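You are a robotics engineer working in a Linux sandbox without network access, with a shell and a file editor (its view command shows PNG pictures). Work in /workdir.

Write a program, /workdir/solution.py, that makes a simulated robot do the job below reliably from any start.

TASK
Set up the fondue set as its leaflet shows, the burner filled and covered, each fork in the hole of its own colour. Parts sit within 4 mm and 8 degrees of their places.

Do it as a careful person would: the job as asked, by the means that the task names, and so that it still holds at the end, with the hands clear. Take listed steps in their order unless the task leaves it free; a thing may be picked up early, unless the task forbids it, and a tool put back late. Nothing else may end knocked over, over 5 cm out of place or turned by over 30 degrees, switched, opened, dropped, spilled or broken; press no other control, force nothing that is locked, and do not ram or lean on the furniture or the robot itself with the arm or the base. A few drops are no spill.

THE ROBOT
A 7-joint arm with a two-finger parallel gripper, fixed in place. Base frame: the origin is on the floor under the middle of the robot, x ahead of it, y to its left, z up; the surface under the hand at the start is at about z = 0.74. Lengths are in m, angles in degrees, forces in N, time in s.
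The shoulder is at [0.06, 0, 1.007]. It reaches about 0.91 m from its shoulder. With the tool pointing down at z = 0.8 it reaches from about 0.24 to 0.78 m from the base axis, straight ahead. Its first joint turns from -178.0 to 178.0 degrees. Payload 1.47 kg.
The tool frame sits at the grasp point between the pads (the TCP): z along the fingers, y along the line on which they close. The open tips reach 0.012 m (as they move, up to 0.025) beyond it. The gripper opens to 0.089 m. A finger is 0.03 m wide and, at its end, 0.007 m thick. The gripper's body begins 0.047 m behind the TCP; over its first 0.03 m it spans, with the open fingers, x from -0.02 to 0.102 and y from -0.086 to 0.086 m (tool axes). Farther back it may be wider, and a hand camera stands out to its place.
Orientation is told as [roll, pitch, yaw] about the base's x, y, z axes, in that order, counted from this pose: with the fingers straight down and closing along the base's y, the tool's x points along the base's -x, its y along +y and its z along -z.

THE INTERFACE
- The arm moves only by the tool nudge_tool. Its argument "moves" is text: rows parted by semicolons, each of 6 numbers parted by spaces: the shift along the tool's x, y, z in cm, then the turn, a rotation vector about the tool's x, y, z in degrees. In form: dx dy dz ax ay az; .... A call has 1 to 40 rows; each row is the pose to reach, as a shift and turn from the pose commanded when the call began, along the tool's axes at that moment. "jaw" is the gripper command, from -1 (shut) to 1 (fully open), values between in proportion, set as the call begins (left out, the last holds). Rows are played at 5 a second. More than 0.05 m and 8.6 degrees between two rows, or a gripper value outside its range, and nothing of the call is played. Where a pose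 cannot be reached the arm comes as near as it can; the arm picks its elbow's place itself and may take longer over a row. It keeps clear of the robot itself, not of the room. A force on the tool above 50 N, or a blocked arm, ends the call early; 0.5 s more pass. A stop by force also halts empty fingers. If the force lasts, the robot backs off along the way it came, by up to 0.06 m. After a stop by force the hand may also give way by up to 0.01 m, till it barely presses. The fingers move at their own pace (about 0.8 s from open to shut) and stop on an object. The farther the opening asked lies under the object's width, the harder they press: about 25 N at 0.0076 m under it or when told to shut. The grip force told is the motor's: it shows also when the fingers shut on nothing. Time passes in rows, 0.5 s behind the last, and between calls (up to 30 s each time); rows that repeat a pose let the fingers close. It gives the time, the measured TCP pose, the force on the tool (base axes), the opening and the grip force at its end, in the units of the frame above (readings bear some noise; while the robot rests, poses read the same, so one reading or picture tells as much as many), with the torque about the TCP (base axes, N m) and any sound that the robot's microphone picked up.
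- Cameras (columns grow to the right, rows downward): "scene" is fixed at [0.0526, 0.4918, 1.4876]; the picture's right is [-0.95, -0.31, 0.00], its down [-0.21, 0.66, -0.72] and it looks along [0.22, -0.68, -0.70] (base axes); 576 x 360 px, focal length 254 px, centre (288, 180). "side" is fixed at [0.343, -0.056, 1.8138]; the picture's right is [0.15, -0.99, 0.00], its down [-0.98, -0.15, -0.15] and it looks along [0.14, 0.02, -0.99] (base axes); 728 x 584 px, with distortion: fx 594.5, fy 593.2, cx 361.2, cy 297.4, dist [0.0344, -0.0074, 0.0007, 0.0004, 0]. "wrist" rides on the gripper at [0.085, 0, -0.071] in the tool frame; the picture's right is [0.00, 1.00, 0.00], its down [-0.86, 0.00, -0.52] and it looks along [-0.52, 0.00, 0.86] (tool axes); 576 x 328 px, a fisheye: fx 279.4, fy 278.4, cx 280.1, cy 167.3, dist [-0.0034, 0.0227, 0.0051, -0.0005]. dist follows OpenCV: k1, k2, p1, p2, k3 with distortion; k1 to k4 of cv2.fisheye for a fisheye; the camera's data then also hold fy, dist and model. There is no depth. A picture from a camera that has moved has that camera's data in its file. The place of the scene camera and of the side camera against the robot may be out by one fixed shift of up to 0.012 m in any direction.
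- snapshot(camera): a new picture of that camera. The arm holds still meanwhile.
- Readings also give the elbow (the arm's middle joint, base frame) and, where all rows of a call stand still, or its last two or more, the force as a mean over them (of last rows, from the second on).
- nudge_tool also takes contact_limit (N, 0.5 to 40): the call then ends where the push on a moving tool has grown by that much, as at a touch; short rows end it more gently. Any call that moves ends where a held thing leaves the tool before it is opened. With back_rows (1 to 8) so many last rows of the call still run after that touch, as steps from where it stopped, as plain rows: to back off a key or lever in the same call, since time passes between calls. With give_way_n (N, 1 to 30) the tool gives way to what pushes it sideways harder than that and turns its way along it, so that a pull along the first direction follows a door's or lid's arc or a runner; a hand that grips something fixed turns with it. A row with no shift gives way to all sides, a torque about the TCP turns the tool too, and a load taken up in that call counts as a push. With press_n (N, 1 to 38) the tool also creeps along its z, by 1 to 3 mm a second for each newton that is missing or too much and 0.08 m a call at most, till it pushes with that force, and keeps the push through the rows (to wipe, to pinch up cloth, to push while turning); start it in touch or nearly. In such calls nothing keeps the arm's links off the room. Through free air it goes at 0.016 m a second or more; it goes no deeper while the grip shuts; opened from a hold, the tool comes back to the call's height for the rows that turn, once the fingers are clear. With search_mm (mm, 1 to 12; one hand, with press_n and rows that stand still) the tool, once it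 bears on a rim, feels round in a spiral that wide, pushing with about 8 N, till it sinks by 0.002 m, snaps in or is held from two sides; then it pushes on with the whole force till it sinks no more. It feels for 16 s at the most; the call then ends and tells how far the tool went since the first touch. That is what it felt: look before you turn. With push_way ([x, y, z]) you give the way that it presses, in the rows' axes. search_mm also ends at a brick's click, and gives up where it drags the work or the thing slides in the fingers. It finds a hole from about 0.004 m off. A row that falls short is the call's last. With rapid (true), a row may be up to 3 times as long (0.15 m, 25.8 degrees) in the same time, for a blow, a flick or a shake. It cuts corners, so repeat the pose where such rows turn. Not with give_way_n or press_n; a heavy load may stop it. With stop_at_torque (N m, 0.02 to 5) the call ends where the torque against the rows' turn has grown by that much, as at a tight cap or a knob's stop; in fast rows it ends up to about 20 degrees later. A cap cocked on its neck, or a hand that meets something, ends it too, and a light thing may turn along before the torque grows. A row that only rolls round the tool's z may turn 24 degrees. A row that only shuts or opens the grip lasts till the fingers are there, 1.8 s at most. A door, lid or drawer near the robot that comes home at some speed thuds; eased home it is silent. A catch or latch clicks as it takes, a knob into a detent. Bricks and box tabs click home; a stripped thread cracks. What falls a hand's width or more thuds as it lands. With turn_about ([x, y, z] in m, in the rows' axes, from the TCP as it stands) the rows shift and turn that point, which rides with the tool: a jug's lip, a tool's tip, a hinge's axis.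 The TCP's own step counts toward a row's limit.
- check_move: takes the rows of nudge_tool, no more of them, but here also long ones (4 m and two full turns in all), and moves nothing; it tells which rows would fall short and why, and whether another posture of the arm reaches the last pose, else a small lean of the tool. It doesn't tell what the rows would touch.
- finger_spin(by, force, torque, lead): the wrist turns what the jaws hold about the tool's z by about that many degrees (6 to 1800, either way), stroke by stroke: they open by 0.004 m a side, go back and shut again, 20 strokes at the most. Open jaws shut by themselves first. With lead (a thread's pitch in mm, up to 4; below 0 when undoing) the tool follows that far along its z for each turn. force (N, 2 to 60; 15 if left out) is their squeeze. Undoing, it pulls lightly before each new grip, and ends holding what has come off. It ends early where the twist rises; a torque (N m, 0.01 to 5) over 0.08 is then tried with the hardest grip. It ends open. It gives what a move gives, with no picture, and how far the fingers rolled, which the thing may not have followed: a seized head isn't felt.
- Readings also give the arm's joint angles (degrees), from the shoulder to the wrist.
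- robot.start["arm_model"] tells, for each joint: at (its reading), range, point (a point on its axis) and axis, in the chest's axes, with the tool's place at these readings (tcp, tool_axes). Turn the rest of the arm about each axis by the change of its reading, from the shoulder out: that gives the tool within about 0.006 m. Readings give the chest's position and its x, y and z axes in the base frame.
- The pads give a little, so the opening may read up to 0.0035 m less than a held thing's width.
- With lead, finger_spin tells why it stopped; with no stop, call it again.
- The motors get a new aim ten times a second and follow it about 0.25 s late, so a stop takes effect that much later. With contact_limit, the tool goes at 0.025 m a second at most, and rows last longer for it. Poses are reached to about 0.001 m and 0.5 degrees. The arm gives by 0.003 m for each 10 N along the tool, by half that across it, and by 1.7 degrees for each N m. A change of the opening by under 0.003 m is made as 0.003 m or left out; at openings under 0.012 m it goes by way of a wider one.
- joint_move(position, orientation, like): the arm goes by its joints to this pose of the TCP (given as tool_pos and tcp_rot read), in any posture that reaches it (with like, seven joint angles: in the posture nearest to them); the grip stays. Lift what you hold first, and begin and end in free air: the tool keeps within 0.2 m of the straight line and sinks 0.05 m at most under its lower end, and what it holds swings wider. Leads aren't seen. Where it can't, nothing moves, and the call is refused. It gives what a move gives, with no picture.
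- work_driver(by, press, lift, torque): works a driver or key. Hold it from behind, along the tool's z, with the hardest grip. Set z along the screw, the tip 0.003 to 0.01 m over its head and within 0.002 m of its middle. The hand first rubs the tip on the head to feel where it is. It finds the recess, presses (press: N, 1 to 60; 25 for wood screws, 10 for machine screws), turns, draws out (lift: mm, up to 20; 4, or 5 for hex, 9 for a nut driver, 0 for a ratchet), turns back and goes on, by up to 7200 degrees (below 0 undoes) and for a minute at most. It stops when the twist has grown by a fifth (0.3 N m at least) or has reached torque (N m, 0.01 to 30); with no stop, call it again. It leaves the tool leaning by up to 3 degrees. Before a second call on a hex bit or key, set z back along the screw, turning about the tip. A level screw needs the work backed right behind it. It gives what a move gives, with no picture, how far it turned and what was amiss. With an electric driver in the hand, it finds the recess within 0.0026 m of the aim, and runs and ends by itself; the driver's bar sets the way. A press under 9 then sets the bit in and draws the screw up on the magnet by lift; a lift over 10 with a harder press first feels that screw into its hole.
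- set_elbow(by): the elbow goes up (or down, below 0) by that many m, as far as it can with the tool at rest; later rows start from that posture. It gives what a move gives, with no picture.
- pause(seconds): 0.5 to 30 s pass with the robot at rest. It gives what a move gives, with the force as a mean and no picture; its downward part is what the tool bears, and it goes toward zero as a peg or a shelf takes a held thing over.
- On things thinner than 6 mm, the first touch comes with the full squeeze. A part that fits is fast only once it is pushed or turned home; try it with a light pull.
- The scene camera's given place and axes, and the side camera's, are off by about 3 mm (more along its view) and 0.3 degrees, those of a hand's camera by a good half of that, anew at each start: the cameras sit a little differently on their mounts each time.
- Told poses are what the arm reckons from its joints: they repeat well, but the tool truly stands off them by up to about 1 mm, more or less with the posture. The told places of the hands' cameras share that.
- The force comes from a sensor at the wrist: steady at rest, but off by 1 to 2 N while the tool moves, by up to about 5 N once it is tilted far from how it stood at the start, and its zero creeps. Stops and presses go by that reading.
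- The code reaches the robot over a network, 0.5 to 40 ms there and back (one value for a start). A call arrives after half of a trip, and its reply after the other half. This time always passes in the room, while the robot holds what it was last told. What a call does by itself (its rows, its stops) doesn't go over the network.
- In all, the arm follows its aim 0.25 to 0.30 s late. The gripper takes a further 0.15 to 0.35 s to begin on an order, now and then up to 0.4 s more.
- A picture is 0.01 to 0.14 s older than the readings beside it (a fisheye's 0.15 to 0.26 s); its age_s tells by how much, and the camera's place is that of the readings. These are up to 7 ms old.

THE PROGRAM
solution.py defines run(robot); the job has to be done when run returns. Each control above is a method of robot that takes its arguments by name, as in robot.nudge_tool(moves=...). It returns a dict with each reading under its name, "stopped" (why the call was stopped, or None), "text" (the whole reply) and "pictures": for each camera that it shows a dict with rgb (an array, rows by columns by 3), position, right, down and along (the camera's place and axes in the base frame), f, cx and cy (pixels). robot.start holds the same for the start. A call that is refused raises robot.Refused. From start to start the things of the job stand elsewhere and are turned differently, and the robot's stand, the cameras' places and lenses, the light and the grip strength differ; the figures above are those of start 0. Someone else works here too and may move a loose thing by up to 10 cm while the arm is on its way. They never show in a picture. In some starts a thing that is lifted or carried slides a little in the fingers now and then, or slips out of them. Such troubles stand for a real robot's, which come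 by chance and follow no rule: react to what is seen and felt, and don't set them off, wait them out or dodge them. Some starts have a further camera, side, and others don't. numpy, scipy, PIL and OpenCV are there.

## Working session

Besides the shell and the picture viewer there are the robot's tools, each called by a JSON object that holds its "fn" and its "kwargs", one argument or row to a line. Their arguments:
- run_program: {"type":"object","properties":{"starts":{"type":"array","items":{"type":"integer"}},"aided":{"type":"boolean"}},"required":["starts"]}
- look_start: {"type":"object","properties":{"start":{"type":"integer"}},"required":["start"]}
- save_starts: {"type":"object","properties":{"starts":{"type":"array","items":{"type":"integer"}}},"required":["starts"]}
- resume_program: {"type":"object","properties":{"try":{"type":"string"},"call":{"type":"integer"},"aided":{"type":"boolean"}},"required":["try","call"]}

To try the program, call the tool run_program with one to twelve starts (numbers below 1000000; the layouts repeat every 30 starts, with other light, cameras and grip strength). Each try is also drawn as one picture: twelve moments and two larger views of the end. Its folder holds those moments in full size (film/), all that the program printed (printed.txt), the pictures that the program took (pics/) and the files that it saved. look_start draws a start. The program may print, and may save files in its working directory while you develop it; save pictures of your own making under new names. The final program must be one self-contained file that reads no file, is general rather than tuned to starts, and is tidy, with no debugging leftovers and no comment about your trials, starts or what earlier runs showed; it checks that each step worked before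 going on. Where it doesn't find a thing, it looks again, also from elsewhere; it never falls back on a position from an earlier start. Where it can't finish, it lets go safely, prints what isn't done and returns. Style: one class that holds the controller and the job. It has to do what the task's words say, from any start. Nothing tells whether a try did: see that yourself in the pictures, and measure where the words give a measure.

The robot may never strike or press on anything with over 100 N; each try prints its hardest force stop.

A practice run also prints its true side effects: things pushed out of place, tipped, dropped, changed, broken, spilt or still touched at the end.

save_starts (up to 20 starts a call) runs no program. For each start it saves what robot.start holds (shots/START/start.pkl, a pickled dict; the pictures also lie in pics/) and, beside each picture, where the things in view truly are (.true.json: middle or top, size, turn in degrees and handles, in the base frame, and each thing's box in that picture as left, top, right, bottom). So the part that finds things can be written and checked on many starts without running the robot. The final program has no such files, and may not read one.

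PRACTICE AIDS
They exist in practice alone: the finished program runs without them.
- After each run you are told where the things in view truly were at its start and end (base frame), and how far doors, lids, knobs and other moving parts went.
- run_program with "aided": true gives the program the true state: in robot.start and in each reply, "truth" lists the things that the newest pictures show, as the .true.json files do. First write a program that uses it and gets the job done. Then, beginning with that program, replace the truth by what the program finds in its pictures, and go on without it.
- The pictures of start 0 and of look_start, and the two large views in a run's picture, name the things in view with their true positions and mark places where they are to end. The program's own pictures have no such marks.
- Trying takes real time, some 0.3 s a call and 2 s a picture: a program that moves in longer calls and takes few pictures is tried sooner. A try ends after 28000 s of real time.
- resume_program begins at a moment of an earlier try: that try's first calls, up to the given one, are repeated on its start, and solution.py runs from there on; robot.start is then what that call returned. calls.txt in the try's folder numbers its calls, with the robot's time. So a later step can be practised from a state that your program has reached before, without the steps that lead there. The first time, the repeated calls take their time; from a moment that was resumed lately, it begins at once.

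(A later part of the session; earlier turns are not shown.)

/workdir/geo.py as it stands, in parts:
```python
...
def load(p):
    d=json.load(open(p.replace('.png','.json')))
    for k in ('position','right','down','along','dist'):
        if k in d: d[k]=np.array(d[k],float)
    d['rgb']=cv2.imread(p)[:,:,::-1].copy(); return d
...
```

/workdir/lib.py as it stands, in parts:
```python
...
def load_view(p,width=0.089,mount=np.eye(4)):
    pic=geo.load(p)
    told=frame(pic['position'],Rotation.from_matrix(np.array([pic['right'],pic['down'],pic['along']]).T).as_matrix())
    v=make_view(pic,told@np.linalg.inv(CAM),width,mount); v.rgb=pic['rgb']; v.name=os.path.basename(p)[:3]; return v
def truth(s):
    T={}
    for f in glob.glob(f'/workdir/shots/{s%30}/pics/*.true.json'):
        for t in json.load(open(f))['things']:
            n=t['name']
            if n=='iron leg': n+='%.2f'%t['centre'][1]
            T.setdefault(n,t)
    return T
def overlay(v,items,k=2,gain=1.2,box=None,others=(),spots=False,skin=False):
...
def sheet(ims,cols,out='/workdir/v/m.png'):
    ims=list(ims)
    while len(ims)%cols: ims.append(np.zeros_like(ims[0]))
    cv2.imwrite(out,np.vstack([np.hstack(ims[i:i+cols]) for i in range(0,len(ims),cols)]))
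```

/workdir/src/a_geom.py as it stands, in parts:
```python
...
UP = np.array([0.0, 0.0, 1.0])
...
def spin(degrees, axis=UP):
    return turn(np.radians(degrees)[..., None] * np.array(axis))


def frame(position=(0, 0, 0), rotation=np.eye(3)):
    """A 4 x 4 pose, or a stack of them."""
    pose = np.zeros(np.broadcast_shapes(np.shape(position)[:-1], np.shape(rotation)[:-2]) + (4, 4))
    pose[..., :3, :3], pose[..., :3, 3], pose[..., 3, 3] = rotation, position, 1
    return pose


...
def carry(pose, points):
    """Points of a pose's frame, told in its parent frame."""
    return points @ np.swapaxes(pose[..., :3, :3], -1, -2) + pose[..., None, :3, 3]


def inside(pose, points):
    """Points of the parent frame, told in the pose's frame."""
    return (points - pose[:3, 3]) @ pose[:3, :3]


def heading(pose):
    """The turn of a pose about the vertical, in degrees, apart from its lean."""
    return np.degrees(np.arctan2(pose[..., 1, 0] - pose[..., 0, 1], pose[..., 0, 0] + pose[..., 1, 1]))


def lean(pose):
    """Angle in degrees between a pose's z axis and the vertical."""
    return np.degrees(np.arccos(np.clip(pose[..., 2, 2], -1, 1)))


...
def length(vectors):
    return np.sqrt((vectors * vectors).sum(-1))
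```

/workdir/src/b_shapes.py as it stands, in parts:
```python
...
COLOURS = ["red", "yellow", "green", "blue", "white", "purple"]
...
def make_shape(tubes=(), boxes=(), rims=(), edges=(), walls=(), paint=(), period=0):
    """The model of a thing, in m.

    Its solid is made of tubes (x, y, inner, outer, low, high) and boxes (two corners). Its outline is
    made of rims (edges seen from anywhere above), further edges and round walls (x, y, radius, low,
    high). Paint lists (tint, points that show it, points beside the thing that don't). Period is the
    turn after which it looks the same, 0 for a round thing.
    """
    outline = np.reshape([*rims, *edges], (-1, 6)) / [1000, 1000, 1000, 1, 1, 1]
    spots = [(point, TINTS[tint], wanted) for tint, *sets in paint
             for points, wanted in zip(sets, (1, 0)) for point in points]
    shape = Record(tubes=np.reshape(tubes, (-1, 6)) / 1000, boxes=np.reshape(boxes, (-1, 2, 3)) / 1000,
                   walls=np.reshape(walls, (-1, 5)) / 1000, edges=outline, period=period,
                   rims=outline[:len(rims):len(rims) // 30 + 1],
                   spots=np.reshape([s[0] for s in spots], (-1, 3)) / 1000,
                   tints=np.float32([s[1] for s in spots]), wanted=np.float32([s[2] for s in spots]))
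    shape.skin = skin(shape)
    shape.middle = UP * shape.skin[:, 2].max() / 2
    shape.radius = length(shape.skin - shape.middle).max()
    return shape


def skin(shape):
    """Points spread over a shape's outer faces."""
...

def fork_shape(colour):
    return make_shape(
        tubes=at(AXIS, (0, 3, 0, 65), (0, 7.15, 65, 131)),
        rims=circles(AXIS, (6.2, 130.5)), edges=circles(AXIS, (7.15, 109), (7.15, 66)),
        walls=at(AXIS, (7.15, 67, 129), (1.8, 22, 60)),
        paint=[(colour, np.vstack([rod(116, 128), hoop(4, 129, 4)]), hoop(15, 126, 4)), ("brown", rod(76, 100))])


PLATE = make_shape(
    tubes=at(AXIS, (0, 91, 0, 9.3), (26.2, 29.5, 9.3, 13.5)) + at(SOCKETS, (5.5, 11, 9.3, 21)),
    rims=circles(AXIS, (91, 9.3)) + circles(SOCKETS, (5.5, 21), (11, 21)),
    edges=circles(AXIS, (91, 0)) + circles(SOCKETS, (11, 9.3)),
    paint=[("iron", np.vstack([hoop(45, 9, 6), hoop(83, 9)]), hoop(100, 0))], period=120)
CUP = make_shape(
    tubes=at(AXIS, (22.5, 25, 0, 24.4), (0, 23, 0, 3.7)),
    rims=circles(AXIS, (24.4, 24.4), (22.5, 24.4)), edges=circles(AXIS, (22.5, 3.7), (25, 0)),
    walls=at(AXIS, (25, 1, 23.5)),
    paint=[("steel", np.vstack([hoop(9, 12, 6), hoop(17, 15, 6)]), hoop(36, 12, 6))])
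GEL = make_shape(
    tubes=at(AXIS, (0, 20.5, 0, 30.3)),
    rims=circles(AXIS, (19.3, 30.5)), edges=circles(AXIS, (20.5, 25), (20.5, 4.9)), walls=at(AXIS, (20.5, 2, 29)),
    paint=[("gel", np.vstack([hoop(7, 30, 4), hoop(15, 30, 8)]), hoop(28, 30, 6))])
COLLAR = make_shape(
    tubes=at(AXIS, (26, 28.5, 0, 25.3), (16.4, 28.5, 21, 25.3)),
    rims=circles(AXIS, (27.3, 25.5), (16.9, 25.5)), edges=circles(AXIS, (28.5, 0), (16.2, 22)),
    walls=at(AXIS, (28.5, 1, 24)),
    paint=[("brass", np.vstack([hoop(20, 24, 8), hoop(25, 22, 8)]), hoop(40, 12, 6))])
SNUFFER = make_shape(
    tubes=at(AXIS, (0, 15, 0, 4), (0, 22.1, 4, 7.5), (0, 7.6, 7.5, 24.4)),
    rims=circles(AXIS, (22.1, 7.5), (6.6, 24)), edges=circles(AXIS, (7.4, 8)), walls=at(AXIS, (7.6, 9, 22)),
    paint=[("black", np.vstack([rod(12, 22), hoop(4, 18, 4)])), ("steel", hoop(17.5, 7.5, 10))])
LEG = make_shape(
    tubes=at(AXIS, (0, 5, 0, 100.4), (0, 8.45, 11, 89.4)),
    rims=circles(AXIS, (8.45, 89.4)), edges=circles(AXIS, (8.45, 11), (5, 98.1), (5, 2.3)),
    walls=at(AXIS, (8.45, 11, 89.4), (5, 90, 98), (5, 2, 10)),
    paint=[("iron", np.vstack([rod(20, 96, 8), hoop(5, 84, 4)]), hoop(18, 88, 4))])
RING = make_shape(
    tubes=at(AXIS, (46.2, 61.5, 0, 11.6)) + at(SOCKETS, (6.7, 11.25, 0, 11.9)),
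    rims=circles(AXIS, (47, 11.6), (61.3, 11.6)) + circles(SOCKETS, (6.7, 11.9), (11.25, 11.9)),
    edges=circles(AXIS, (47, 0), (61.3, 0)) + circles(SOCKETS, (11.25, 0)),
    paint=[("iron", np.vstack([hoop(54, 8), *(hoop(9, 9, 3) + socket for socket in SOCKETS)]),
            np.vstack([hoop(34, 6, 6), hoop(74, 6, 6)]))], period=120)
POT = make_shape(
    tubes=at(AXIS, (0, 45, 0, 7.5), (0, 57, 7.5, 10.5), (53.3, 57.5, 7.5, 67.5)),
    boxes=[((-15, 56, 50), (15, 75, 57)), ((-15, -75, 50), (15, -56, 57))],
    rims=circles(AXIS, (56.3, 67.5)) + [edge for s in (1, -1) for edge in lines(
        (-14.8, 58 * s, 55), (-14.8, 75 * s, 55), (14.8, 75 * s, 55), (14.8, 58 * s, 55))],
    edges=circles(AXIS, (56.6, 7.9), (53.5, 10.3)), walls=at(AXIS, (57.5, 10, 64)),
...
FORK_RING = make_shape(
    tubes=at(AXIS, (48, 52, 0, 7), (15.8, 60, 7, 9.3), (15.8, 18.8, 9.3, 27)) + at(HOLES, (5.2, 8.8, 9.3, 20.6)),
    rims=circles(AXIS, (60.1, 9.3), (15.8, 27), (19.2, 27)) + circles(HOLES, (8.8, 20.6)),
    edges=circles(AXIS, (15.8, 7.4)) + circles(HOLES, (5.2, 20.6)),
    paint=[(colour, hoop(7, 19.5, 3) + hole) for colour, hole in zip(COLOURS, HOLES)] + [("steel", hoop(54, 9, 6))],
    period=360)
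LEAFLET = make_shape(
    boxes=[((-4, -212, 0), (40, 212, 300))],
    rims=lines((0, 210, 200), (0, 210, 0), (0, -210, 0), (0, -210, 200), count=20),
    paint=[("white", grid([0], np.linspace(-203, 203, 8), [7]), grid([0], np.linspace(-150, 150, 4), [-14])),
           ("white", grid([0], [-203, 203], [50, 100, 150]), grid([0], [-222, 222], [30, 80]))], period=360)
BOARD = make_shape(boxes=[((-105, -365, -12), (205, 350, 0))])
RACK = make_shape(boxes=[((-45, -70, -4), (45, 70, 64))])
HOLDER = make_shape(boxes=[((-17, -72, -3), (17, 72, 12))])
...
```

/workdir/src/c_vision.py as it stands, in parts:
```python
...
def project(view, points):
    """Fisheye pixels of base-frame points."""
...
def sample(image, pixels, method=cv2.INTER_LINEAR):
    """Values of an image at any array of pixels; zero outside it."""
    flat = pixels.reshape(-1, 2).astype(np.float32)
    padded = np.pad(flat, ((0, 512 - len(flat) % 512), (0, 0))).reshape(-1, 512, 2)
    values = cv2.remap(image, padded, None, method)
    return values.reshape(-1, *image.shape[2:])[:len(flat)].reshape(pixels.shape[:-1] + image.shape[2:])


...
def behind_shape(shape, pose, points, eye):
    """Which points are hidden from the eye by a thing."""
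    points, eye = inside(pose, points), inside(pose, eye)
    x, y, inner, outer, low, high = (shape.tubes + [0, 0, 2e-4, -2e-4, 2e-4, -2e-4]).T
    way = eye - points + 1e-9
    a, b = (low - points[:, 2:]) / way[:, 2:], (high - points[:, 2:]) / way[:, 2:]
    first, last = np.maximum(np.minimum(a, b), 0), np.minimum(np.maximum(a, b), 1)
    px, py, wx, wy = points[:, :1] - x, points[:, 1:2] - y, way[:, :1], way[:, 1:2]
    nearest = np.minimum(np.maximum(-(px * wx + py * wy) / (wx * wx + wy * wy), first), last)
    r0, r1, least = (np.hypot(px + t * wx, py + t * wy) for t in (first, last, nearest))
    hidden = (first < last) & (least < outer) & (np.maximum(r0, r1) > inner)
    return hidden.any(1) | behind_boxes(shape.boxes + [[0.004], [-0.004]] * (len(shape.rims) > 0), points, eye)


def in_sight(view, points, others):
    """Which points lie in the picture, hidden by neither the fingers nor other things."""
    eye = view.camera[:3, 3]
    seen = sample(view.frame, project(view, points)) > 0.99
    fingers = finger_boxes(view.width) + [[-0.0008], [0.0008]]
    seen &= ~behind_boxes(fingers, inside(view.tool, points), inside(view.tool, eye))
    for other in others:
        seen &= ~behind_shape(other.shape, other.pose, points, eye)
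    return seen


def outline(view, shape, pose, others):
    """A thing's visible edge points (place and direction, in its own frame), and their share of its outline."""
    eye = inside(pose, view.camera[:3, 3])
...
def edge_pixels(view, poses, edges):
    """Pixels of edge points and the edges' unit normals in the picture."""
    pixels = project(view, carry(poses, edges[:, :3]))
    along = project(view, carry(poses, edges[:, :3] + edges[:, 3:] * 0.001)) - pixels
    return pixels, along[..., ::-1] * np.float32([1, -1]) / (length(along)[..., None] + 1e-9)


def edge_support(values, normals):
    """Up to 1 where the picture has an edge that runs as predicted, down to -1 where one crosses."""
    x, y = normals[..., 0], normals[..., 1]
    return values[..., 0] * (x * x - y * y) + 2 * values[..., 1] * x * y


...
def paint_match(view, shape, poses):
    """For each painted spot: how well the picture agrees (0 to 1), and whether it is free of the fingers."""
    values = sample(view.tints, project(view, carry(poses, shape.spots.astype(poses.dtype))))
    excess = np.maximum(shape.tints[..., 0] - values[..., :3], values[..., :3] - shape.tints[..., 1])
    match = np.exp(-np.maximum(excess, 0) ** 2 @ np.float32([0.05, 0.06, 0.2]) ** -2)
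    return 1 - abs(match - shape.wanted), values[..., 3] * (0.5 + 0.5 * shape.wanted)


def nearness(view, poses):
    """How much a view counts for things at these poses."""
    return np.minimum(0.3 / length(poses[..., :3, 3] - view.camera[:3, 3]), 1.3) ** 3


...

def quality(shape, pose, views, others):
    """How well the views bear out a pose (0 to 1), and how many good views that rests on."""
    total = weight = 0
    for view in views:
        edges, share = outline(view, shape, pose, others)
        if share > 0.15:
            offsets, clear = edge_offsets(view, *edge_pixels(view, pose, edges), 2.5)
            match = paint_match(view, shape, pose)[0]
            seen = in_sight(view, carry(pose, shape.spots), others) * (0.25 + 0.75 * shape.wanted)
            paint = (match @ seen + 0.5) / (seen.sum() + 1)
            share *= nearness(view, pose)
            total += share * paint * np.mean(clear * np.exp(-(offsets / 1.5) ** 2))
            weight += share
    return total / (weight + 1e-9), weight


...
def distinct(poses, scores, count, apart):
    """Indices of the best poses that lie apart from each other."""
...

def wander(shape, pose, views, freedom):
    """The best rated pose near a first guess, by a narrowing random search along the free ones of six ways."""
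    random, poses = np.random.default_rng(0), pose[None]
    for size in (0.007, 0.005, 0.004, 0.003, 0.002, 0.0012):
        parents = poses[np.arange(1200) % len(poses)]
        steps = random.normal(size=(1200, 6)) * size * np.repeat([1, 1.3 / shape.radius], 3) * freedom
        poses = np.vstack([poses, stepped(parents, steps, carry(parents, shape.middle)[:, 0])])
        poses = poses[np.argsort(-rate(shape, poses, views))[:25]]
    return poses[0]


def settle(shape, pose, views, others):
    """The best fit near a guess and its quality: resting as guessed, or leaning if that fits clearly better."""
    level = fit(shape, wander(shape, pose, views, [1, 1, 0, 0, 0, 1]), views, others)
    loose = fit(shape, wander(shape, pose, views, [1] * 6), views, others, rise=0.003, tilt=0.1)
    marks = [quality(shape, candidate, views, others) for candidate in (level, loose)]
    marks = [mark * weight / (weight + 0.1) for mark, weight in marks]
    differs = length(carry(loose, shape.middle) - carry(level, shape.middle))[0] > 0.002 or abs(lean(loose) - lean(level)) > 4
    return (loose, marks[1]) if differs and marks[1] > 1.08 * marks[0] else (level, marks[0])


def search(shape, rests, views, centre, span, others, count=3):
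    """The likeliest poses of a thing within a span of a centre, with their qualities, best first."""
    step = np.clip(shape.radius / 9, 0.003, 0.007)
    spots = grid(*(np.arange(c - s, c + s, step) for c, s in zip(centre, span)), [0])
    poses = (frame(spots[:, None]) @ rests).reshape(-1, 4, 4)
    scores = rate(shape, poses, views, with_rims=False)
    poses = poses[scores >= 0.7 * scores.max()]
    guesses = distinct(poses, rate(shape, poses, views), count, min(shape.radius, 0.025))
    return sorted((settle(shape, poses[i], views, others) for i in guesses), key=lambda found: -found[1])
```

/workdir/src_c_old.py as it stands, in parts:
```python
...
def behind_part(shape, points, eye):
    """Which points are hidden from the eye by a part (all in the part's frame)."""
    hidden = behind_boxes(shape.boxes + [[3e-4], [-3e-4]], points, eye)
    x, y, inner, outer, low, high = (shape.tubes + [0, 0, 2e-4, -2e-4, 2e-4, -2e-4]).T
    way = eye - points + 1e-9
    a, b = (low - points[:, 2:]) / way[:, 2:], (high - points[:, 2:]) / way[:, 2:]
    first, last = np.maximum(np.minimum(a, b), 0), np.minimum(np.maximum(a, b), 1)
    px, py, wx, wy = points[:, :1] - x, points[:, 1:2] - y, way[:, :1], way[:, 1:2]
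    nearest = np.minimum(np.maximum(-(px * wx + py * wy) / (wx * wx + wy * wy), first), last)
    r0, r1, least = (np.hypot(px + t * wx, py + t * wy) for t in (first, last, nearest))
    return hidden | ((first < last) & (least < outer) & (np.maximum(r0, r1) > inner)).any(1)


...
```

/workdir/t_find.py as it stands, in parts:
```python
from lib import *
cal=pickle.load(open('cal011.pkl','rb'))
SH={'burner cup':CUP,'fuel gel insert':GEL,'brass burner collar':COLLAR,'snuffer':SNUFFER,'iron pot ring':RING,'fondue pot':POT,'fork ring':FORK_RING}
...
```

```bash
cd /workdir && python - <<'E'
import re
s=open('src/c_vision.py').read()
s=s.replace("shape.boxes + [[0.004], [-0.004]] * (len(shape.rims) > 0)","shape.boxes + [[3e-4], [-3e-4]]")
open('src/c_vision.py','w').write(s)
s=open('src/b_shapes.py').read()
s=s.replace("(15, 75, 57)","(15, 75, 55)").replace("(15, -56, 57)","(15, -56, 55)").replace("((-4, -212, 0), (40, 212, 300))","((0, -210, 0), (40, 210, 300))")
open('src/b_shapes.py','w').write(s)
E
export OMP_NUM_THREADS=1 OPENBLAS_NUM_THREADS=1; (python t_find.py cup,gel,collar,snuff > /tmp/o1.txt &  python t_find.py 'pot ring,fondue,fork ring' > /tmp/o2.txt; wait); cat /tmp/o1.txt /tmp/o2.txt
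```

```text
rner cup  1 err [-0.4  0.7  0.2] tilt 0/0 yaw 0.0 q 0.51@0 0.36@293 0.22@175 3.2s
rner cup  5 err [0.3 0.8 0.2] tilt 0/0 yaw 0.0 q 0.57@0 0.39@94 0.33@189 3.3s
rner cup  9 err [-0.3  0.3  0.2] tilt 0/0 yaw 0.0 q 0.59@0 0.25@304 0.19@81 3.2s
rner cup 13 err [0.7 0.4 0.2] tilt 0/0 yaw 0.0 q 0.60@0 0.33@281 0.26@423 3.3s
rner cup 15 err [0.6 1.1 0.2] tilt 0/0 yaw 0.0 q 0.56@0 0.30@251 0.26@210 3.5s
rner cup 17 err [114.6 204.9  -2.8] tilt 20/25 yaw 0.0 q 0.36@0 0.23@169 0.20@360 3.4s
rner cup 18 err [-0.1  0.2  0.2] tilt 0/0 yaw 0.0 q 0.55@0 0.26@220 0.22@102 3.3s
rner cup 21 err [-0.5  0.9  0.2] tilt 0/0 yaw 0.0 q 0.60@0 0.37@309 0.23@420 3.4s
rner cup 22 err [-116.7  285.6   -3.6] tilt 17/0 yaw 0.0 q 0.33@0 0.33@328 0.24@182 3.3s
rner cup 25 err [115.3 304.3   0.8] tilt 20/25 yaw 0.0 q 0.32@0 0.31@307 0.25@191 3.3s
l insert  1 err [-0.3  0.4  0.1] tilt 0/0 yaw 0.0 q 0.55@0 1.2s
l insert  5 err [0.5 0.2 0.1] tilt 0/0 yaw 0.0 q 0.40@0 1.2s
l insert  9 err [-0.4 -0.3  0.1] tilt 0/0 yaw 0.0 q 0.70@0 1.1s
l insert 13 err [ 0.5 -0.4  0.1] tilt 0/0 yaw 0.0 q 0.72@0 1.1s
l insert 15 err [0.2 0.8 0.1] tilt 0/0 yaw 0.0 q 0.57@0 1.4s
l insert 17 err [ 0.1 -0.5  0.1] tilt 0/0 yaw 0.0 q 0.66@0 1.4s
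l insert 18 err [ 0.2 -0.3  0.1] tilt 0/0 yaw 0.0 q 0.68@0 1.5s
l insert 21 err [-0.9  0.5  0.1] tilt 0/0 yaw 0.0 q 0.53@0 1.5s
l insert 22 err [ 1.8 -0.7  0.1] tilt 0/0 yaw 0.0 q 0.70@0 1.6s
l insert 25 err [ 0.8 -0.6  0.1] tilt 0/0 yaw 0.0 q 0.72@0 1.6s
r collar  1 err [-0.1  0.2  0.7] tilt 0/0 yaw 0.0 q 0.62@0 1.4s
r collar  5 err [0.4 0.  0.2] tilt 22/21 yaw 0.0 q 0.60@0 1.4s
r collar  9 err [-0.4  0.1  0.7] tilt 0/0 yaw 0.0 q 0.73@0 1.3s
r collar 13 err [-0.3  1.4  0.7] tilt 0/0 yaw 0.0 q 0.28@0 0.28@0 1.9s
r collar 15 err [-0.1  1.5  0.7] tilt 0/0 yaw 0.0 q 0.51@0 1.1s
r collar 17 err [-0.2  0.1  0.7] tilt 0/0 yaw 0.0 q 0.70@0 1.1s
r collar 18 err [ 0.1 -0.1  0.7] tilt 0/0 yaw 0.0 q 0.73@0 1.2s
r collar 21 err [-1.   0.   0.7] tilt 0/0 yaw 0.0 q 0.69@0 1.1s
r collar 22 err [1.3 0.6 0.7] tilt 0/0 yaw 0.0 q 0.62@0 1.1s
r collar 25 err [-0.1 -0.3  0.7] tilt 0/0 yaw 0.0 q 0.39@0 0.39@0 2.0s
snuffer   1 err [-0.1 -0.3  0.2] tilt 0/0 yaw 0.0 q 0.78@0 0.24@300 0.19@256 2.8s
snuffer   5 err [-0.2 -0.1  0.2] tilt 0/0 yaw 0.0 q 0.76@0 0.23@166 0.20@124 3.0s
snuffer   9 err [-149.8  324.     0.2] tilt 0/0 yaw 0.0 q 0.25@0 0.22@65 0.20@70 2.9s
snuffer  13 err [-0.1 -1.1  0.2] tilt 0/0 yaw 0.0 q 0.79@0 0.22@358 0.22@266 3.0s
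snuffer  15 err [0.1 1.2 0.2] tilt 0/0 yaw 0.0 q 0.61@0 0.23@145 0.20@230 3.2s
snuffer  17 err [ 0.3 -0.7  0.2] tilt 0/0 yaw 0.0 q 0.66@0 0.22@323 0.22@300 3.1s
snuffer  18 err [-57.7 298.9  -7.5] tilt 15/0 yaw 0.0 q 0.25@0 0.24@68 0.20@119 3.5s
snuffer  21 err [124.2 164.   15.3] tilt 22/36 yaw 0.0 q 0.30@0 0.25@70 0.21@71 3.4s
snuffer  22 err [ 1.3 -1.2  0.2] tilt 0/0 yaw 0.0 q 0.73@0 0.23@332 0.20@271 3.3s
snuffer  25 err [ 0.8 -1.3  0.2] tilt 0/0 yaw 0.0 q 0.72@0 0.23@283 0.22@249 3.5s
pot ring  1 err [-0.2  0.7 -0. ] tilt 0/0 yaw 0.0 q 0.65@0 0.28@202 0.10@216 4.1s
pot ring  5 err [-0.5  0.8 -0. ] tilt 0/0 yaw 0.0 q 0.65@0 0.27@202 0.13@201 4.2s
pot ring  9 err [-0.4  0.1 -0. ] tilt 0/0 yaw -0.0 q 0.69@0 0.30@202 0.13@178 4.2s
pot ring 13 err [ 0.3  0.  -0. ] tilt 0/0 yaw 0.0 q 0.68@0 0.29@202 0.10@216 4.5s
pot ring 15 err [-0.8  0.8 -0. ] tilt 0/0 yaw 0.1 q 0.65@0 0.28@202 0.12@209 4.4s
pot ring 17 err [-0.3  0.1 -0. ] tilt 0/0 yaw 0.1 q 0.69@0 0.30@202 0.18@200 4.3s
pot ring 18 err [-0.3  0.6 -0. ] tilt 0/0 yaw 0.1 q 0.69@0 0.29@202 0.12@174 4.2s
pot ring 21 err [-0.6 -0.1 -0. ] tilt 0/0 yaw 0.0 q 0.69@0 0.29@202 0.16@199 4.4s
pot ring 22 err [ 0.8  1.  -0. ] tilt 0/0 yaw 0.1 q 0.67@0 0.29@203 0.09@216 4.1s
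pot ring 25 err [ 0.2  0.5 -0. ] tilt 0/0 yaw 0.1 q 0.66@0 0.27@202 0.17@201 4.8s
ndue pot  1 err [-0.9 -0.5  2.3] tilt 12/13 yaw 1.3 q 0.53@0 0.46@0 0.44@1 4.9s
ndue pot  5 err [-0.7  2.5 -0.5] tilt 12/13 yaw 1.9 q 0.61@0 0.45@1 0.15@373 4.6s
ndue pot  9 err [-0.7 -0.4  0.7] tilt 0/0 yaw 0.2 q 0.63@0 2.3s
ndue pot 13 err [ 0.2 -0.7  0.5] tilt 16/16 yaw 1.1 q 0.64@0 0.64@0 0.46@0 3.6s
ndue pot 15 err [-1.4  0.4  0.7] tilt 0/0 yaw 0.3 q 0.62@0 2.0s
ndue pot 17 err [-0.1 -0.6  1.2] tilt 14/14 yaw -0.0 q 0.63@0 0.62@1 0.43@2 3.6s
ndue pot 18 err [-0.9 -0.1  0.7] tilt 0/0 yaw 0.8 q 0.64@0 2.0s
ndue pot 21 err [-1.3 -1.2  0.8] tilt 0/0 yaw 0.5 q 0.61@0 2.0s
ndue pot 22 err [0.1 1.2 2. ] tilt 12/13 yaw -0.1 q 0.59@0 0.59@0 0.59@0 3.8s
ndue pot 25 err [ 0.3  0.8 -0.2] tilt 12/13 yaw 1.9 q 0.63@0 0.61@0 0.61@0 3.6s
ork ring  1 err [-0.2  0.5  0.5] tilt 0/0 yaw 0.1 q 0.62@0 3.3s
ork ring  5 err [-0.4  0.5  0.5] tilt 0/0 yaw -0.2 q 0.59@0 3.3s
ork ring  9 err [-0.5 -0.1  0.5] tilt 0/0 yaw -0.1 q 0.65@0 3.5s
ork ring 13 err [ 0.4 -0.2  0.5] tilt 0/0 yaw 0.0 q 0.64@0 3.3s
ork ring 15 err [-0.4  1.   0.5] tilt 0/0 yaw 0.2 q 0.63@0 3.4s
ork ring 17 err [-0.  -0.1  0.5] tilt 0/0 yaw 0.0 q 0.64@0 3.7s
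ork ring 18 err [-0.1  0.3  0.5] tilt 0/0 yaw -0.1 q 0.67@0 3.5s
ork ring 21 err [-0.7 -0.2  0.5] tilt 0/0 yaw 0.1 q 0.66@0 3.2s
ork ring 22 err [1.4 0.8 0.5] tilt 0/0 yaw 0.1 q 0.63@0 2.8s
ork ring 25 err [0.3 0.6 0.5] tilt 0/0 yaw 0.4 q 0.61@0 2.7s
```

```bash
cd /workdir && python - <<'E'
s=open('src/c_vision.py').read()
old=s[s.index("def nearness"):s.index("def quality")]
new='''def nearness(view, points):
    """How much a view counts for things at these places."""
    return np.minimum(0.3 / length(points - view.camera[:3, 3]), 1.3) ** 3


def rate(shape, poses, views, others, with_rims=True):
    """A quick score for each of many poses, from paint and rims."""
    poses, rims = np.float32(poses), np.float32(shape.rims)
    tops, furniture = carry(poses, np.float32(1.7 * shape.middle))[:, 0], [o for o in others if o.shape is RACK]
    total, weight = np.zeros(len(poses)), np.zeros(len(poses))
    for view in views:
        live = np.flatnonzero((weight < 1) | (total > 0.3 * weight))
        if shape.radius < 0.1:
            live = live[sample(view.frame, project(view, tops[live])) > 0.5]
        for other in furniture:
            live = live[~behind_shape(other.shape, other.pose, tops[live], view.camera[:3, 3])]
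        for some in np.array_split(live, len(live) // 4000 + 1):
            match, free = paint_match(view, shape, poses[some])
            score = (match * free).sum(1) / (free.sum(1) + 1)
            if with_rims:
                pixels, normals = edge_pixels(view, poses[some], rims)
                values = sample(view.soft_edges, pixels)
                score *= 0.5 + (edge_support(values, normals) * values[..., 2]).sum(1) / (values[..., 2].sum(1) + 3)
            share = nearness(view, tops[some]) * free.mean(1) ** 2
            total[some] += score * share
            weight[some] += share
    return total / (weight + 0.15)


'''
s=s.replace(old,new).replace("nearness(view, pose)\n","nearness(view, carry(pose, shape.middle)[0])\n")
s=s.replace("def wander(shape, pose, views, freedom)","def wander(shape, pose, views, others, freedom)").replace("-rate(shape, poses, views))[:25]","-rate(shape, poses, views, others))[:25]")
s=s.replace("wander(shape, pose, views, [","wander(shape, pose, views, others, [")
old=s[s.index("    scores = rate(shape, poses, views, with_rims=False)"):s.index("    return sorted((settle")]
new='''    for other in others:
        if other.shape.walls.size or other.shape is PLATE:
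            pass
    scores = rate(shape, poses, views, others, with_rims=False)
    poses = poses[scores >= 0.7 * scores.max()]
    guesses = distinct(poses, rate(shape, poses, views, others), count, min(shape.radius, 0.025))
'''
new=new.replace('''    for other in others:
        if other.shape.walls.size or other.shape is PLATE:
            pass
''','''    for other in others:
        poses = poses[distance(other, carry(poses, 0.7 * shape.middle)[:, 0], filled=True) > 0.005]
''')
s=s.replace(old,new)
open('src/c_vision.py','w').write(s)
s=open('src/b_shapes.py').read()
s=s.replace('''def fork_shape''','''def distance(thing, points, filled=False):
    """How far points lie outside a thing's solid; filled counts its hollows as solid."""
    local = inside(thing.pose.astype(points.dtype), points)
    nearest = np.full(points.shape[:-1], np.inf, points.dtype)
    for x, y, inner, outer, low, high in thing.shape.tubes.tolist():
        r, z = np.sqrt((local[..., 0] - x) ** 2 + (local[..., 1] - y) ** 2), local[..., 2]
        across = np.maximum(r - outer, inner - r) if inner and not filled else r - outer
        along = np.maximum(z - high, low - z)
        nearest = np.minimum(nearest, np.where((across > 0) & (along > 0), np.sqrt(across ** 2 + along ** 2),
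                                               np.maximum(across, along)))
    for low, high in thing.shape.boxes.astype(points.dtype):
        out = np.maximum(low - local, local - high)
        nearest = np.minimum(nearest, length(np.maximum(out, 0)) + np.minimum(out.max(-1), 0))
    return nearest


def fork_shape''')
open('src/b_shapes.py','w').write(s)
E
cat > t_find.py <<'E'
from lib import *
cal=pickle.load(open('cal011.pkl','rb'))
SH={'fondue pot':POT,'fork ring':FORK_RING,'iron pot ring':RING,'fuel gel insert':GEL,'brass burner collar':COLLAR,'snuffer':SNUFFER,'burner cup':CUP}
ims=[]
for s in map(int,sys.argv[1:]):
  M,pp=cal[s]; T=truth(s)
  V=[load_view(f,mount=M) for f in sorted(glob.glob(f'runs/011_start{s}/pics/*wrist.png'))[1:]]
  O=[Record(shape=PLATE,pose=pp)]
  def go(n,sh,rests,centre,span,count=3,k=1,t=None):
    t0=time.time(); F=search(sh,rests,V,centre,span,O,count); res=[]
    for p,q in F[:k]:
        c=carry(p,sh.middle)[0]; O.append(Record(shape=sh,pose=p)); res.append(p)
        if n=='leaflet': print('leaflet',s,p[:3,3]-[0,pp[1,3],0],'%.1f %.1f'%(heading(p),lean(p)),[round(q,2) for _,q in F],'%.1fs'%(time.time()-t0)); continue
        t=min([T[x] for x in T if x.startswith(n)],key=lambda t:length(c-t['centre'])); e=(c-t['centre'])*1000
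        if n=='iron pot ring': e[0]+=10
        if sh in (CUP,SNUFFER) if False else (n in('snuffer','burner cup') or length(e)>2.5 or q<0.5):
          print('%-8s %2d'%(n[:8],s),'err',e.round(1),'tilt %.0f/%d'%(lean(p),t['tilt']),'q',' '.join('%.2f@%d'%(q,1000*length(pose[:3,3]-p[:3,3])) for pose,q in F),'%.1fs'%(time.time()-t0),flush=True)
    return res
  c0=pp[:2,3]+[0.05,0]; z=pp[2,3]
  fk=[go(c+' fondue fork',fork_shape(c),frame([[0,0,z+0.004]]),c0,(0.28,0.48),2)[0] for c in COLOURS]
  O.append(Record(shape=RACK,pose=frame(np.mean([p[:3,3] for p in fk],0))))
  lg=go('iron leg',LEG,frame([[0,0,z+0.003]]),c0,(0.28,0.48),5,3)
  O.append(Record(shape=HOLDER,pose=frame(np.mean([p[:3,3] for p in lg],0))))
  go('leaflet',LEAFLET,frame([0,0,z-0.008],spin(np.arange(-8,9,2.))@spin(30,[0,1,0])),c0+[0.21,0],(0.07,0.25),2)
  for n,sh in SH.items(): go(n,sh,frame([0,0,z],spin(np.arange(0,sh.period or 1,15.))),c0,(0.28,0.48),4 if sh is CUP or sh is SNUFFER else 2)
  for i in (0,8): cv2.imwrite(f'/tmp/ov_{s}_{i}.png',overlay(V[i],[(o.shape,o.pose) for o in O]+[(BOARD,pp)],k=2))
E
export OMP_NUM_THREADS=1 OPENBLAS_NUM_THREADS=1; (python t_find.py 1 5 9 13 15 > /tmp/o1.txt &  python t_find.py 17 18 21 22 25 > /tmp/o2.txt; wait); cat /tmp/o1.txt /tmp/o2.txt; python -c "
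from lib import *
sheet([cv2.resize(cv2.imread(f'/tmp/ov_{s}_{i}.png'),None,fx=.8,fy=.8,interpolation=cv2.INTER_AREA) for s in (5,21,22) for i in (0,8)],2)"
```

```text
bash:  2521 Killed                     python t_find.py 17 18 21 22 25 > /tmp/o2.txt
Traceback (most recent call last):
  File "/workdir/t_find.py", line 22, in <module>
    lg=go('iron leg',LEG,frame([[0,0,z+0.003]]),c0,(0.28,0.48),5,3)
  File "/workdir/t_find.py", line 10, in go
    t0=time.time(); F=search(sh,rests,V,centre,span,O,count); res=[]
                      ~~~~~~^^^^^^^^^^^^^^^^^^^^^^^^^^^^^^^^
  File "/workdir/src/c_vision.py", line 259, in search
    poses = poses[distance(other, carry(poses, 0.7 * shape.middle)[:, 0], filled=True) > 0.005]
                                  ~~~~~^^^^^^^^^^^^^^^^^^^^^^^^^^^
  File "/workdir/src/a_geom.py", line 39, in carry
    return points @ np.swapaxes(pose[..., :3, :3], -1, -2) + pose[..., None, :3, 3]
           ~~~~~~~~~~~~~~~~~~~~~~~~~~~~~~~~~~~~~~~~~~~~~~~~^~~~~~~~~~~~~~~~~~~~~~~~
numpy._core._exceptions._ArrayMemoryError: Unable to allocate 6.61 GiB for an array with shape (17200, 17200, 3) and data type float64
[ WARN:0@0.241] global loadsave.cpp:275 findDecoder imread_('/tmp/ov_5_0.png'): can't open/read file: check file path/integrity
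Traceback (most recent call last):
  File "<string>", line 3, in <module>
    sheet([cv2.resize(cv2.imread(f'/tmp/ov_{s}_{i}.png'),None,fx=.8,fy=.8,interpolation=cv2.INTER_AREA) for s in (5,21,22) for i in (0,8)],2)
           ~~~~~~~~~~^^^^^^^^^^^^^^^^^^^^^^^^^^^^^^^^^^^^^^^^^^^^^^^^^^^^^^^^^^^^^^^^^^^^^^^^^^^^^^^^^^
cv2.error: OpenCV(4.12.0) /io/opencv/modules/imgproc/src/resize.cpp:4208: error: (-215:Assertion failed) !ssize.empty() in function 'resize'
```

View /workdir/v/m.png

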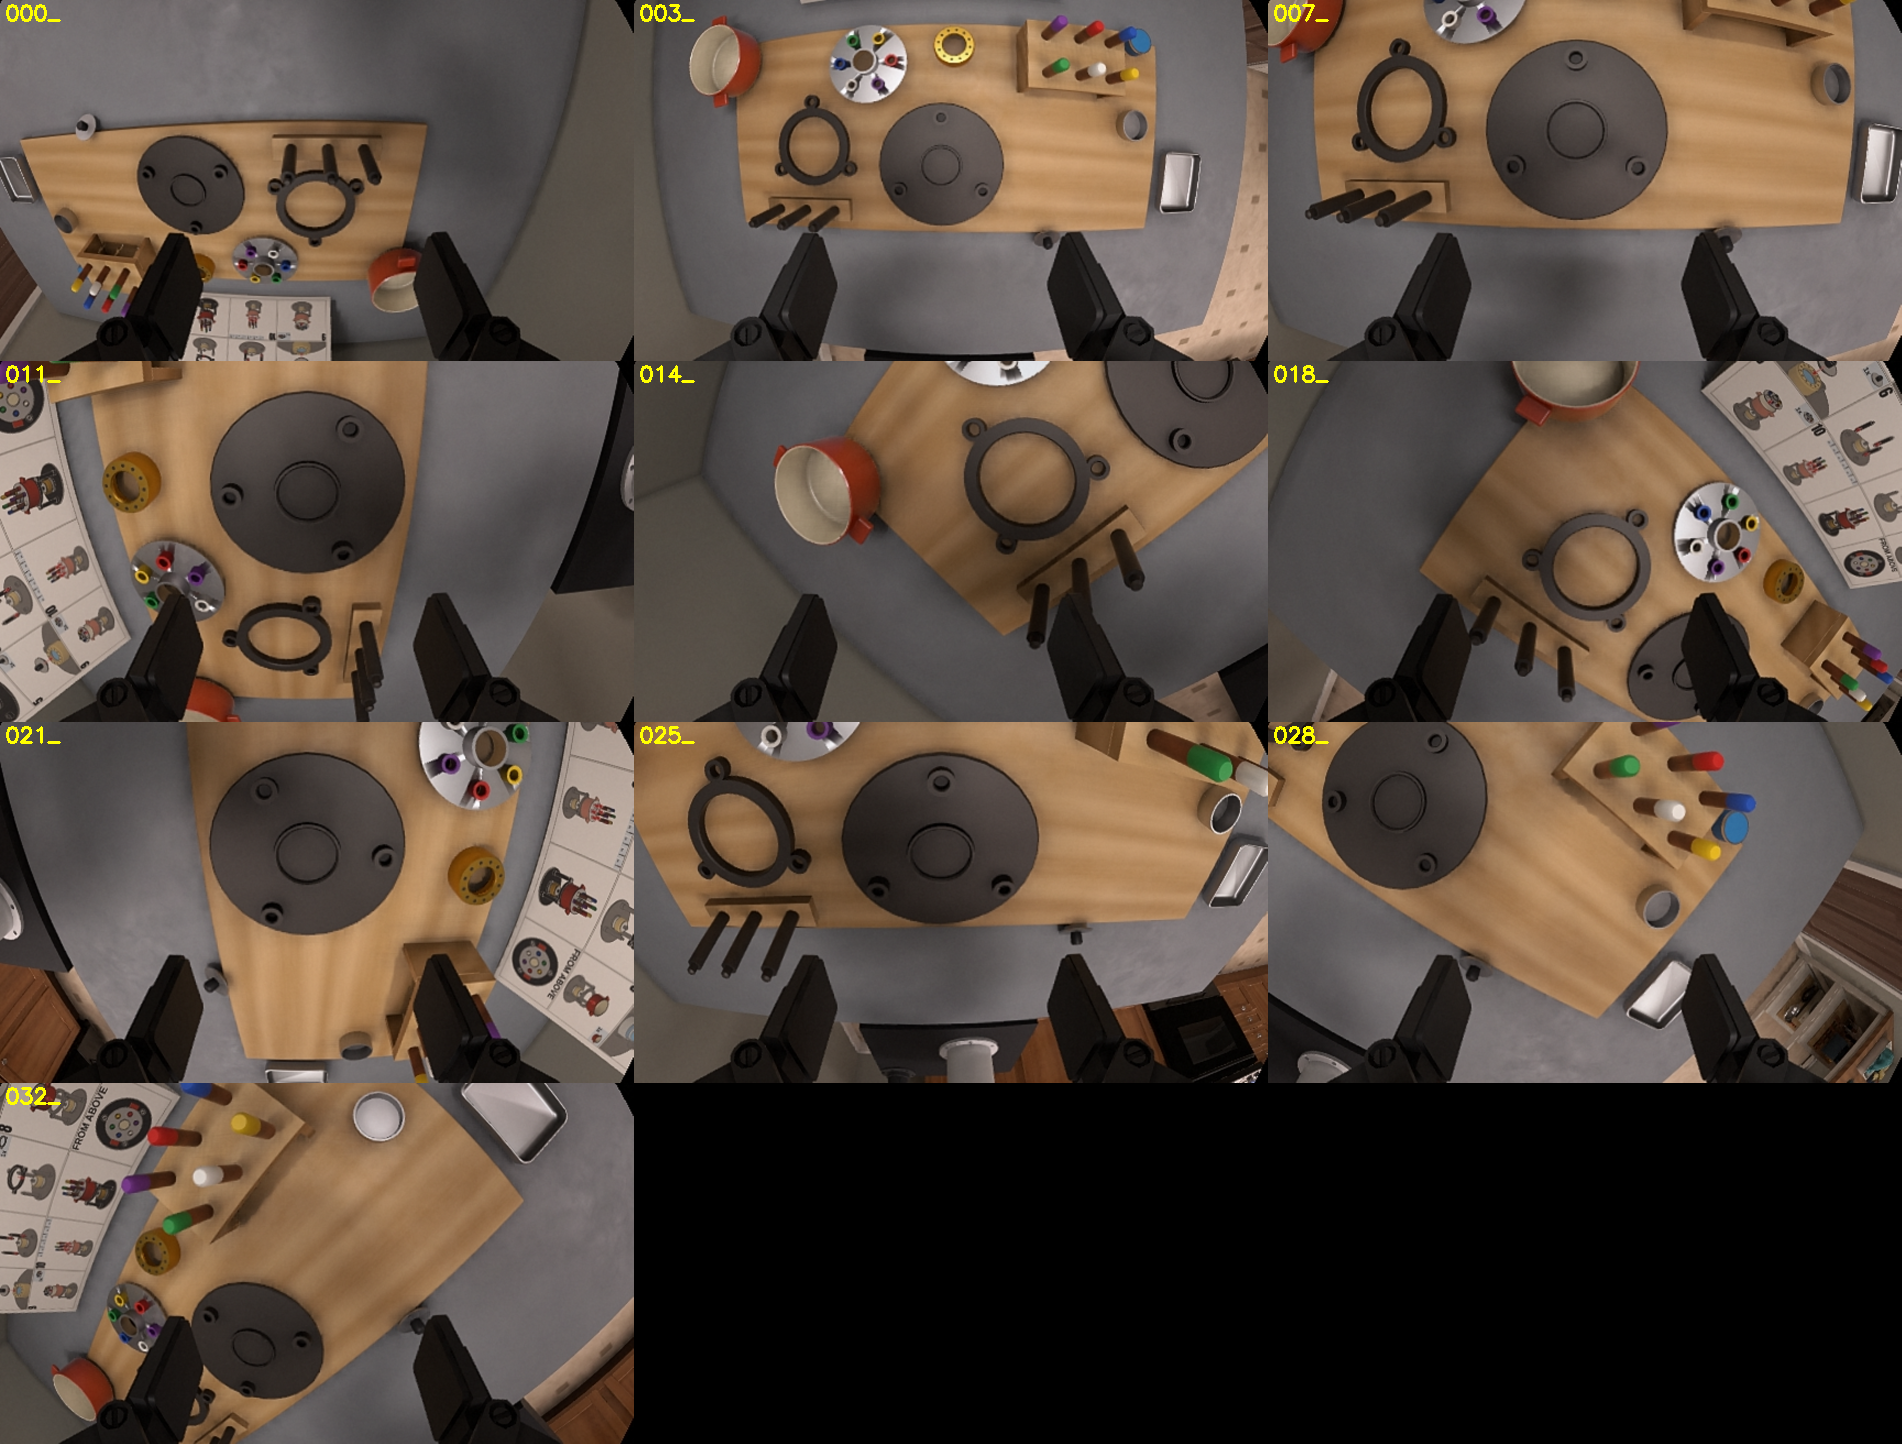

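```bash
cd /workdir && python - <<'E'
import re
s=open('src/a_geom.py').read()
s=s.replace('''def inside(''','''def middle(shape, pose, scale=1.0):
    """Where a thing's middle is; with another scale, a point lower or higher on its axis."""
    return pose[..., :3, 3] + pose[..., :3, 2] * float(scale * shape.height / 2)


def inside(''')
open('src/a_geom.py','w').write(s)
s=open('src/b_shapes.py').read()
s=s.replace('''    shape.middle = UP * shape.skin[:, 2].max() / 2
    shape.radius = length(shape.skin - shape.middle).max()''','''    shape.height = shape.skin[:, 2].max()
    shape.radius = length(shape.skin - UP * shape.height / 2).max()''')
open('src/b_shapes.py','w').write(s)
s=open('src/c_vision.py').read()
s=s.replace("carry(poses, np.float32(1.7 * shape.middle))[:, 0]","middle(shape, poses, 1.7)").replace("carry(poses, 0.7 * shape.middle)[:, 0]","middle(shape, poses, 0.7)")
s=s.replace("carry(parents, shape.middle)[:, 0]","middle(shape, parents)").replace("carry(pose, shape.middle)[0]","middle(shape, pose)")
s=s.replace("length(carry(loose, shape.middle) - carry(level, shape.middle))[0]","length(middle(shape, loose) - middle(shape, level))")
open('src/c_vision.py','w').write(s)
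s=open('t_find.py').read().replace("carry(p,sh.middle)[0]","middle(sh,p)");open('t_find.py','w').write(s)
E
grep -n "\.middle" src/*; rm v/m.png
export OMP_NUM_THREADS=1 OPENBLAS_NUM_THREADS=1; (python t_find.py 1 5 9 13 15 > /tmp/o1.txt &  python t_find.py 17 18 21 22 25 > /tmp/o2.txt; wait); cat /tmp/o1.txt /tmp/o2.txt; python -c "
from lib import *
sheet([cv2.resize(cv2.imread(f'/tmp/ov_{s}_{i}.png'),None,fx=.8,fy=.8,interpolation=cv2.INTER_AREA) for s in (5,21,22) for i in (0,8)],2)"
```

```text
iron leg  1 err [-0.6  0.6  0.2] tilt 0/0 q 0.57@100 0.48@0 0.45@49 0.11@297 0.10@251 3.2s
iron leg  1 err [-0.5  0.7  0.2] tilt 0/0 q 0.57@50 0.48@49 0.45@0 0.11@249 0.10@203 3.2s
leaflet 1 [ 0.8221 -0.0072  0.7463] -1.7 29.9 [np.float64(0.79), np.float64(0.4)] 1.7s
fondue p  1 err [-1.  -0.8  2.5] tilt 12/13 q 0.53@0 0.46@0 2.4s
snuffer   1 err [-0.1 -0.3  0.2] tilt 0/0 q 0.78@0 0.47@293 0.43@174 0.39@201 3.2s
burner c  1 err [-0.4  0.7  0.2] tilt 0/0 q 0.52@0 0.46@68 0.30@471 0.17@425 3.8s
iron leg  5 err [-0.8  0.9  0.2] tilt 0/0 q 0.58@100 0.50@49 0.49@0 0.10@269 0.10@249 3.3s
leaflet 5 [ 0.7927 -0.1267  0.7458] -1.5 29.5 [np.float64(0.77), np.float64(0.28)] 1.8s
fondue p  5 err [-0.7  2.6 -0.5] tilt 12/13 q 0.62@0 0.57@0 2.4s
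fuel gel  5 err [ 0.1 -0.1  0.1] tilt 0/0 q 0.42@0 0.8s
snuffer   5 err [-0.2 -0.1  0.2] tilt 0/0 q 0.76@0 0.40@276 0.39@307 0.19@101 3.1s
burner c  5 err [0.3 0.8 0.2] tilt 0/0 q 0.57@0 0.32@259 0.22@204 0.20@227 4.0s
leaflet 9 [ 0.8143 -0.001   0.7456] -1.6 29.6 [np.float64(0.82), np.float64(0.44)] 1.7s
snuffer   9 err [-0.  -0.6  0.2] tilt 0/0 q 0.64@0 0.44@226 0.41@170 0.41@171 3.1s
burner c  9 err [-0.3  0.3  0.2] tilt 0/0 q 0.59@0 0.33@107 0.21@86 0.11@252 4.0s
iron leg 13 err [  81.4 -181.8   -1.6] tilt 47/0 q 0.60@201 0.55@289 0.10@0 0.10@49 0.10@41 3.4s
leaflet 13 [ 0.8057 -0.0396  0.7462] 3.1 29.8 [np.float64(0.81), np.float64(0.43)] 1.7s
brass bu 13 err [-0.4  1.3  0.7] tilt 0/0 q 0.40@0 0.40@0 1.3s
snuffer  13 err [-0.1 -1.1  0.2] tilt 0/0 q 0.79@0 0.41@122 0.39@149 0.36@146 3.1s
burner c 13 err [0.7 0.4 0.2] tilt 0/0 q 0.60@0 0.40@174 0.21@105 0.18@106 4.0s
iron leg 15 err [-0.9  0.6  0.2] tilt 0/0 q 0.60@50 0.47@0 0.12@248 0.12@196 0.10@229 3.5s
iron leg 15 err [  87.6 -175.4    6.9] tilt 48/0 q 0.60@206 0.47@248 0.12@0 0.12@65 0.10@20 3.5s
leaflet 15 [0.8195 0.094  0.7462] 0.2 30.2 [np.float64(0.8), np.float64(0.52)] 1.6s
snuffer  15 err [0.1 1.2 0.2] tilt 0/0 q 0.64@0 0.42@454 0.37@431 0.21@302 2.8s
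burner c 15 err [0.6 1.1 0.2] tilt 0/0 q 0.57@0 0.40@523 0.33@255 0.23@222 3.5s
leaflet 17 [0.7894 0.0412 0.7464] 1.7 30.0 [np.float64(0.79), np.float64(0.47)] 1.7s
snuffer  17 err [ 0.3 -0.8  0.2] tilt 0/0 q 0.70@0 0.37@204 0.33@203 0.31@256 3.0s
burner c 17 err [-0.4 -0.3 -0.7] tilt 27/25 q 0.47@0 0.26@184 0.20@176 0.14@596 3.9s
leaflet 18 [ 0.816  -0.037   0.7463] -3.3 29.7 [np.float64(0.75), np.float64(0.53)] 1.9s
snuffer  18 err [ 0.4 -0.1  0.2] tilt 0/0 q 0.67@0 0.47@215 0.44@236 0.23@214 2.7s
burner c 18 err [-0.1  0.2  0.2] tilt 0/0 q 0.56@0 0.36@389 0.21@371 0.13@275 3.9s
leaflet 21 [0.8217 0.0243 0.744 ] -0.4 30.0 [np.float64(0.77), np.float64(0.44)] 1.7s
snuffer  21 err [-1.2  0.3 -0.3] tilt 33/36 q 0.56@0 0.42@226 0.39@298 0.37@297 3.1s
burner c 21 err [-0.5  0.9  0.2] tilt 0/0 q 0.60@0 0.31@171 0.26@98 0.25@108 3.9s
leaflet 22 [0.81   0.006  0.7468] -0.8 29.3 [np.float64(0.78), np.float64(0.45)] 1.7s
snuffer  22 err [1.6 0.3 2.6] tilt 1/0 q 0.79@0 0.40@151 0.37@145 0.30@101 2.9s
burner c 22 err [2.  0.1 0.2] tilt 0/0 q 0.46@0 0.29@216 0.24@139 0.21@199 3.8s
iron leg 25 err [-0.2  0.5  0.2] tilt 0/0 q 0.57@50 0.52@50 0.49@0 0.11@249 0.10@230 3.2s
leaflet 25 [0.7959 0.0015 0.744 ] 0.9 30.0 [np.float64(0.74), np.float64(0.44)] 1.8s
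brass bu 25 err [0.4 0.  0.7] tilt 0/0 q 0.43@0 0.43@0 1.2s
snuffer  25 err [ 0.8 -1.3  0.2] tilt 0/0 q 0.72@0 0.39@205 0.28@186 0.11@683 2.8s
burner c 25 err [ 118.  -107.4   -4.2] tilt 32/25 q 0.31@0 0.30@2 0.29@50 0.12@690 3.3s
```

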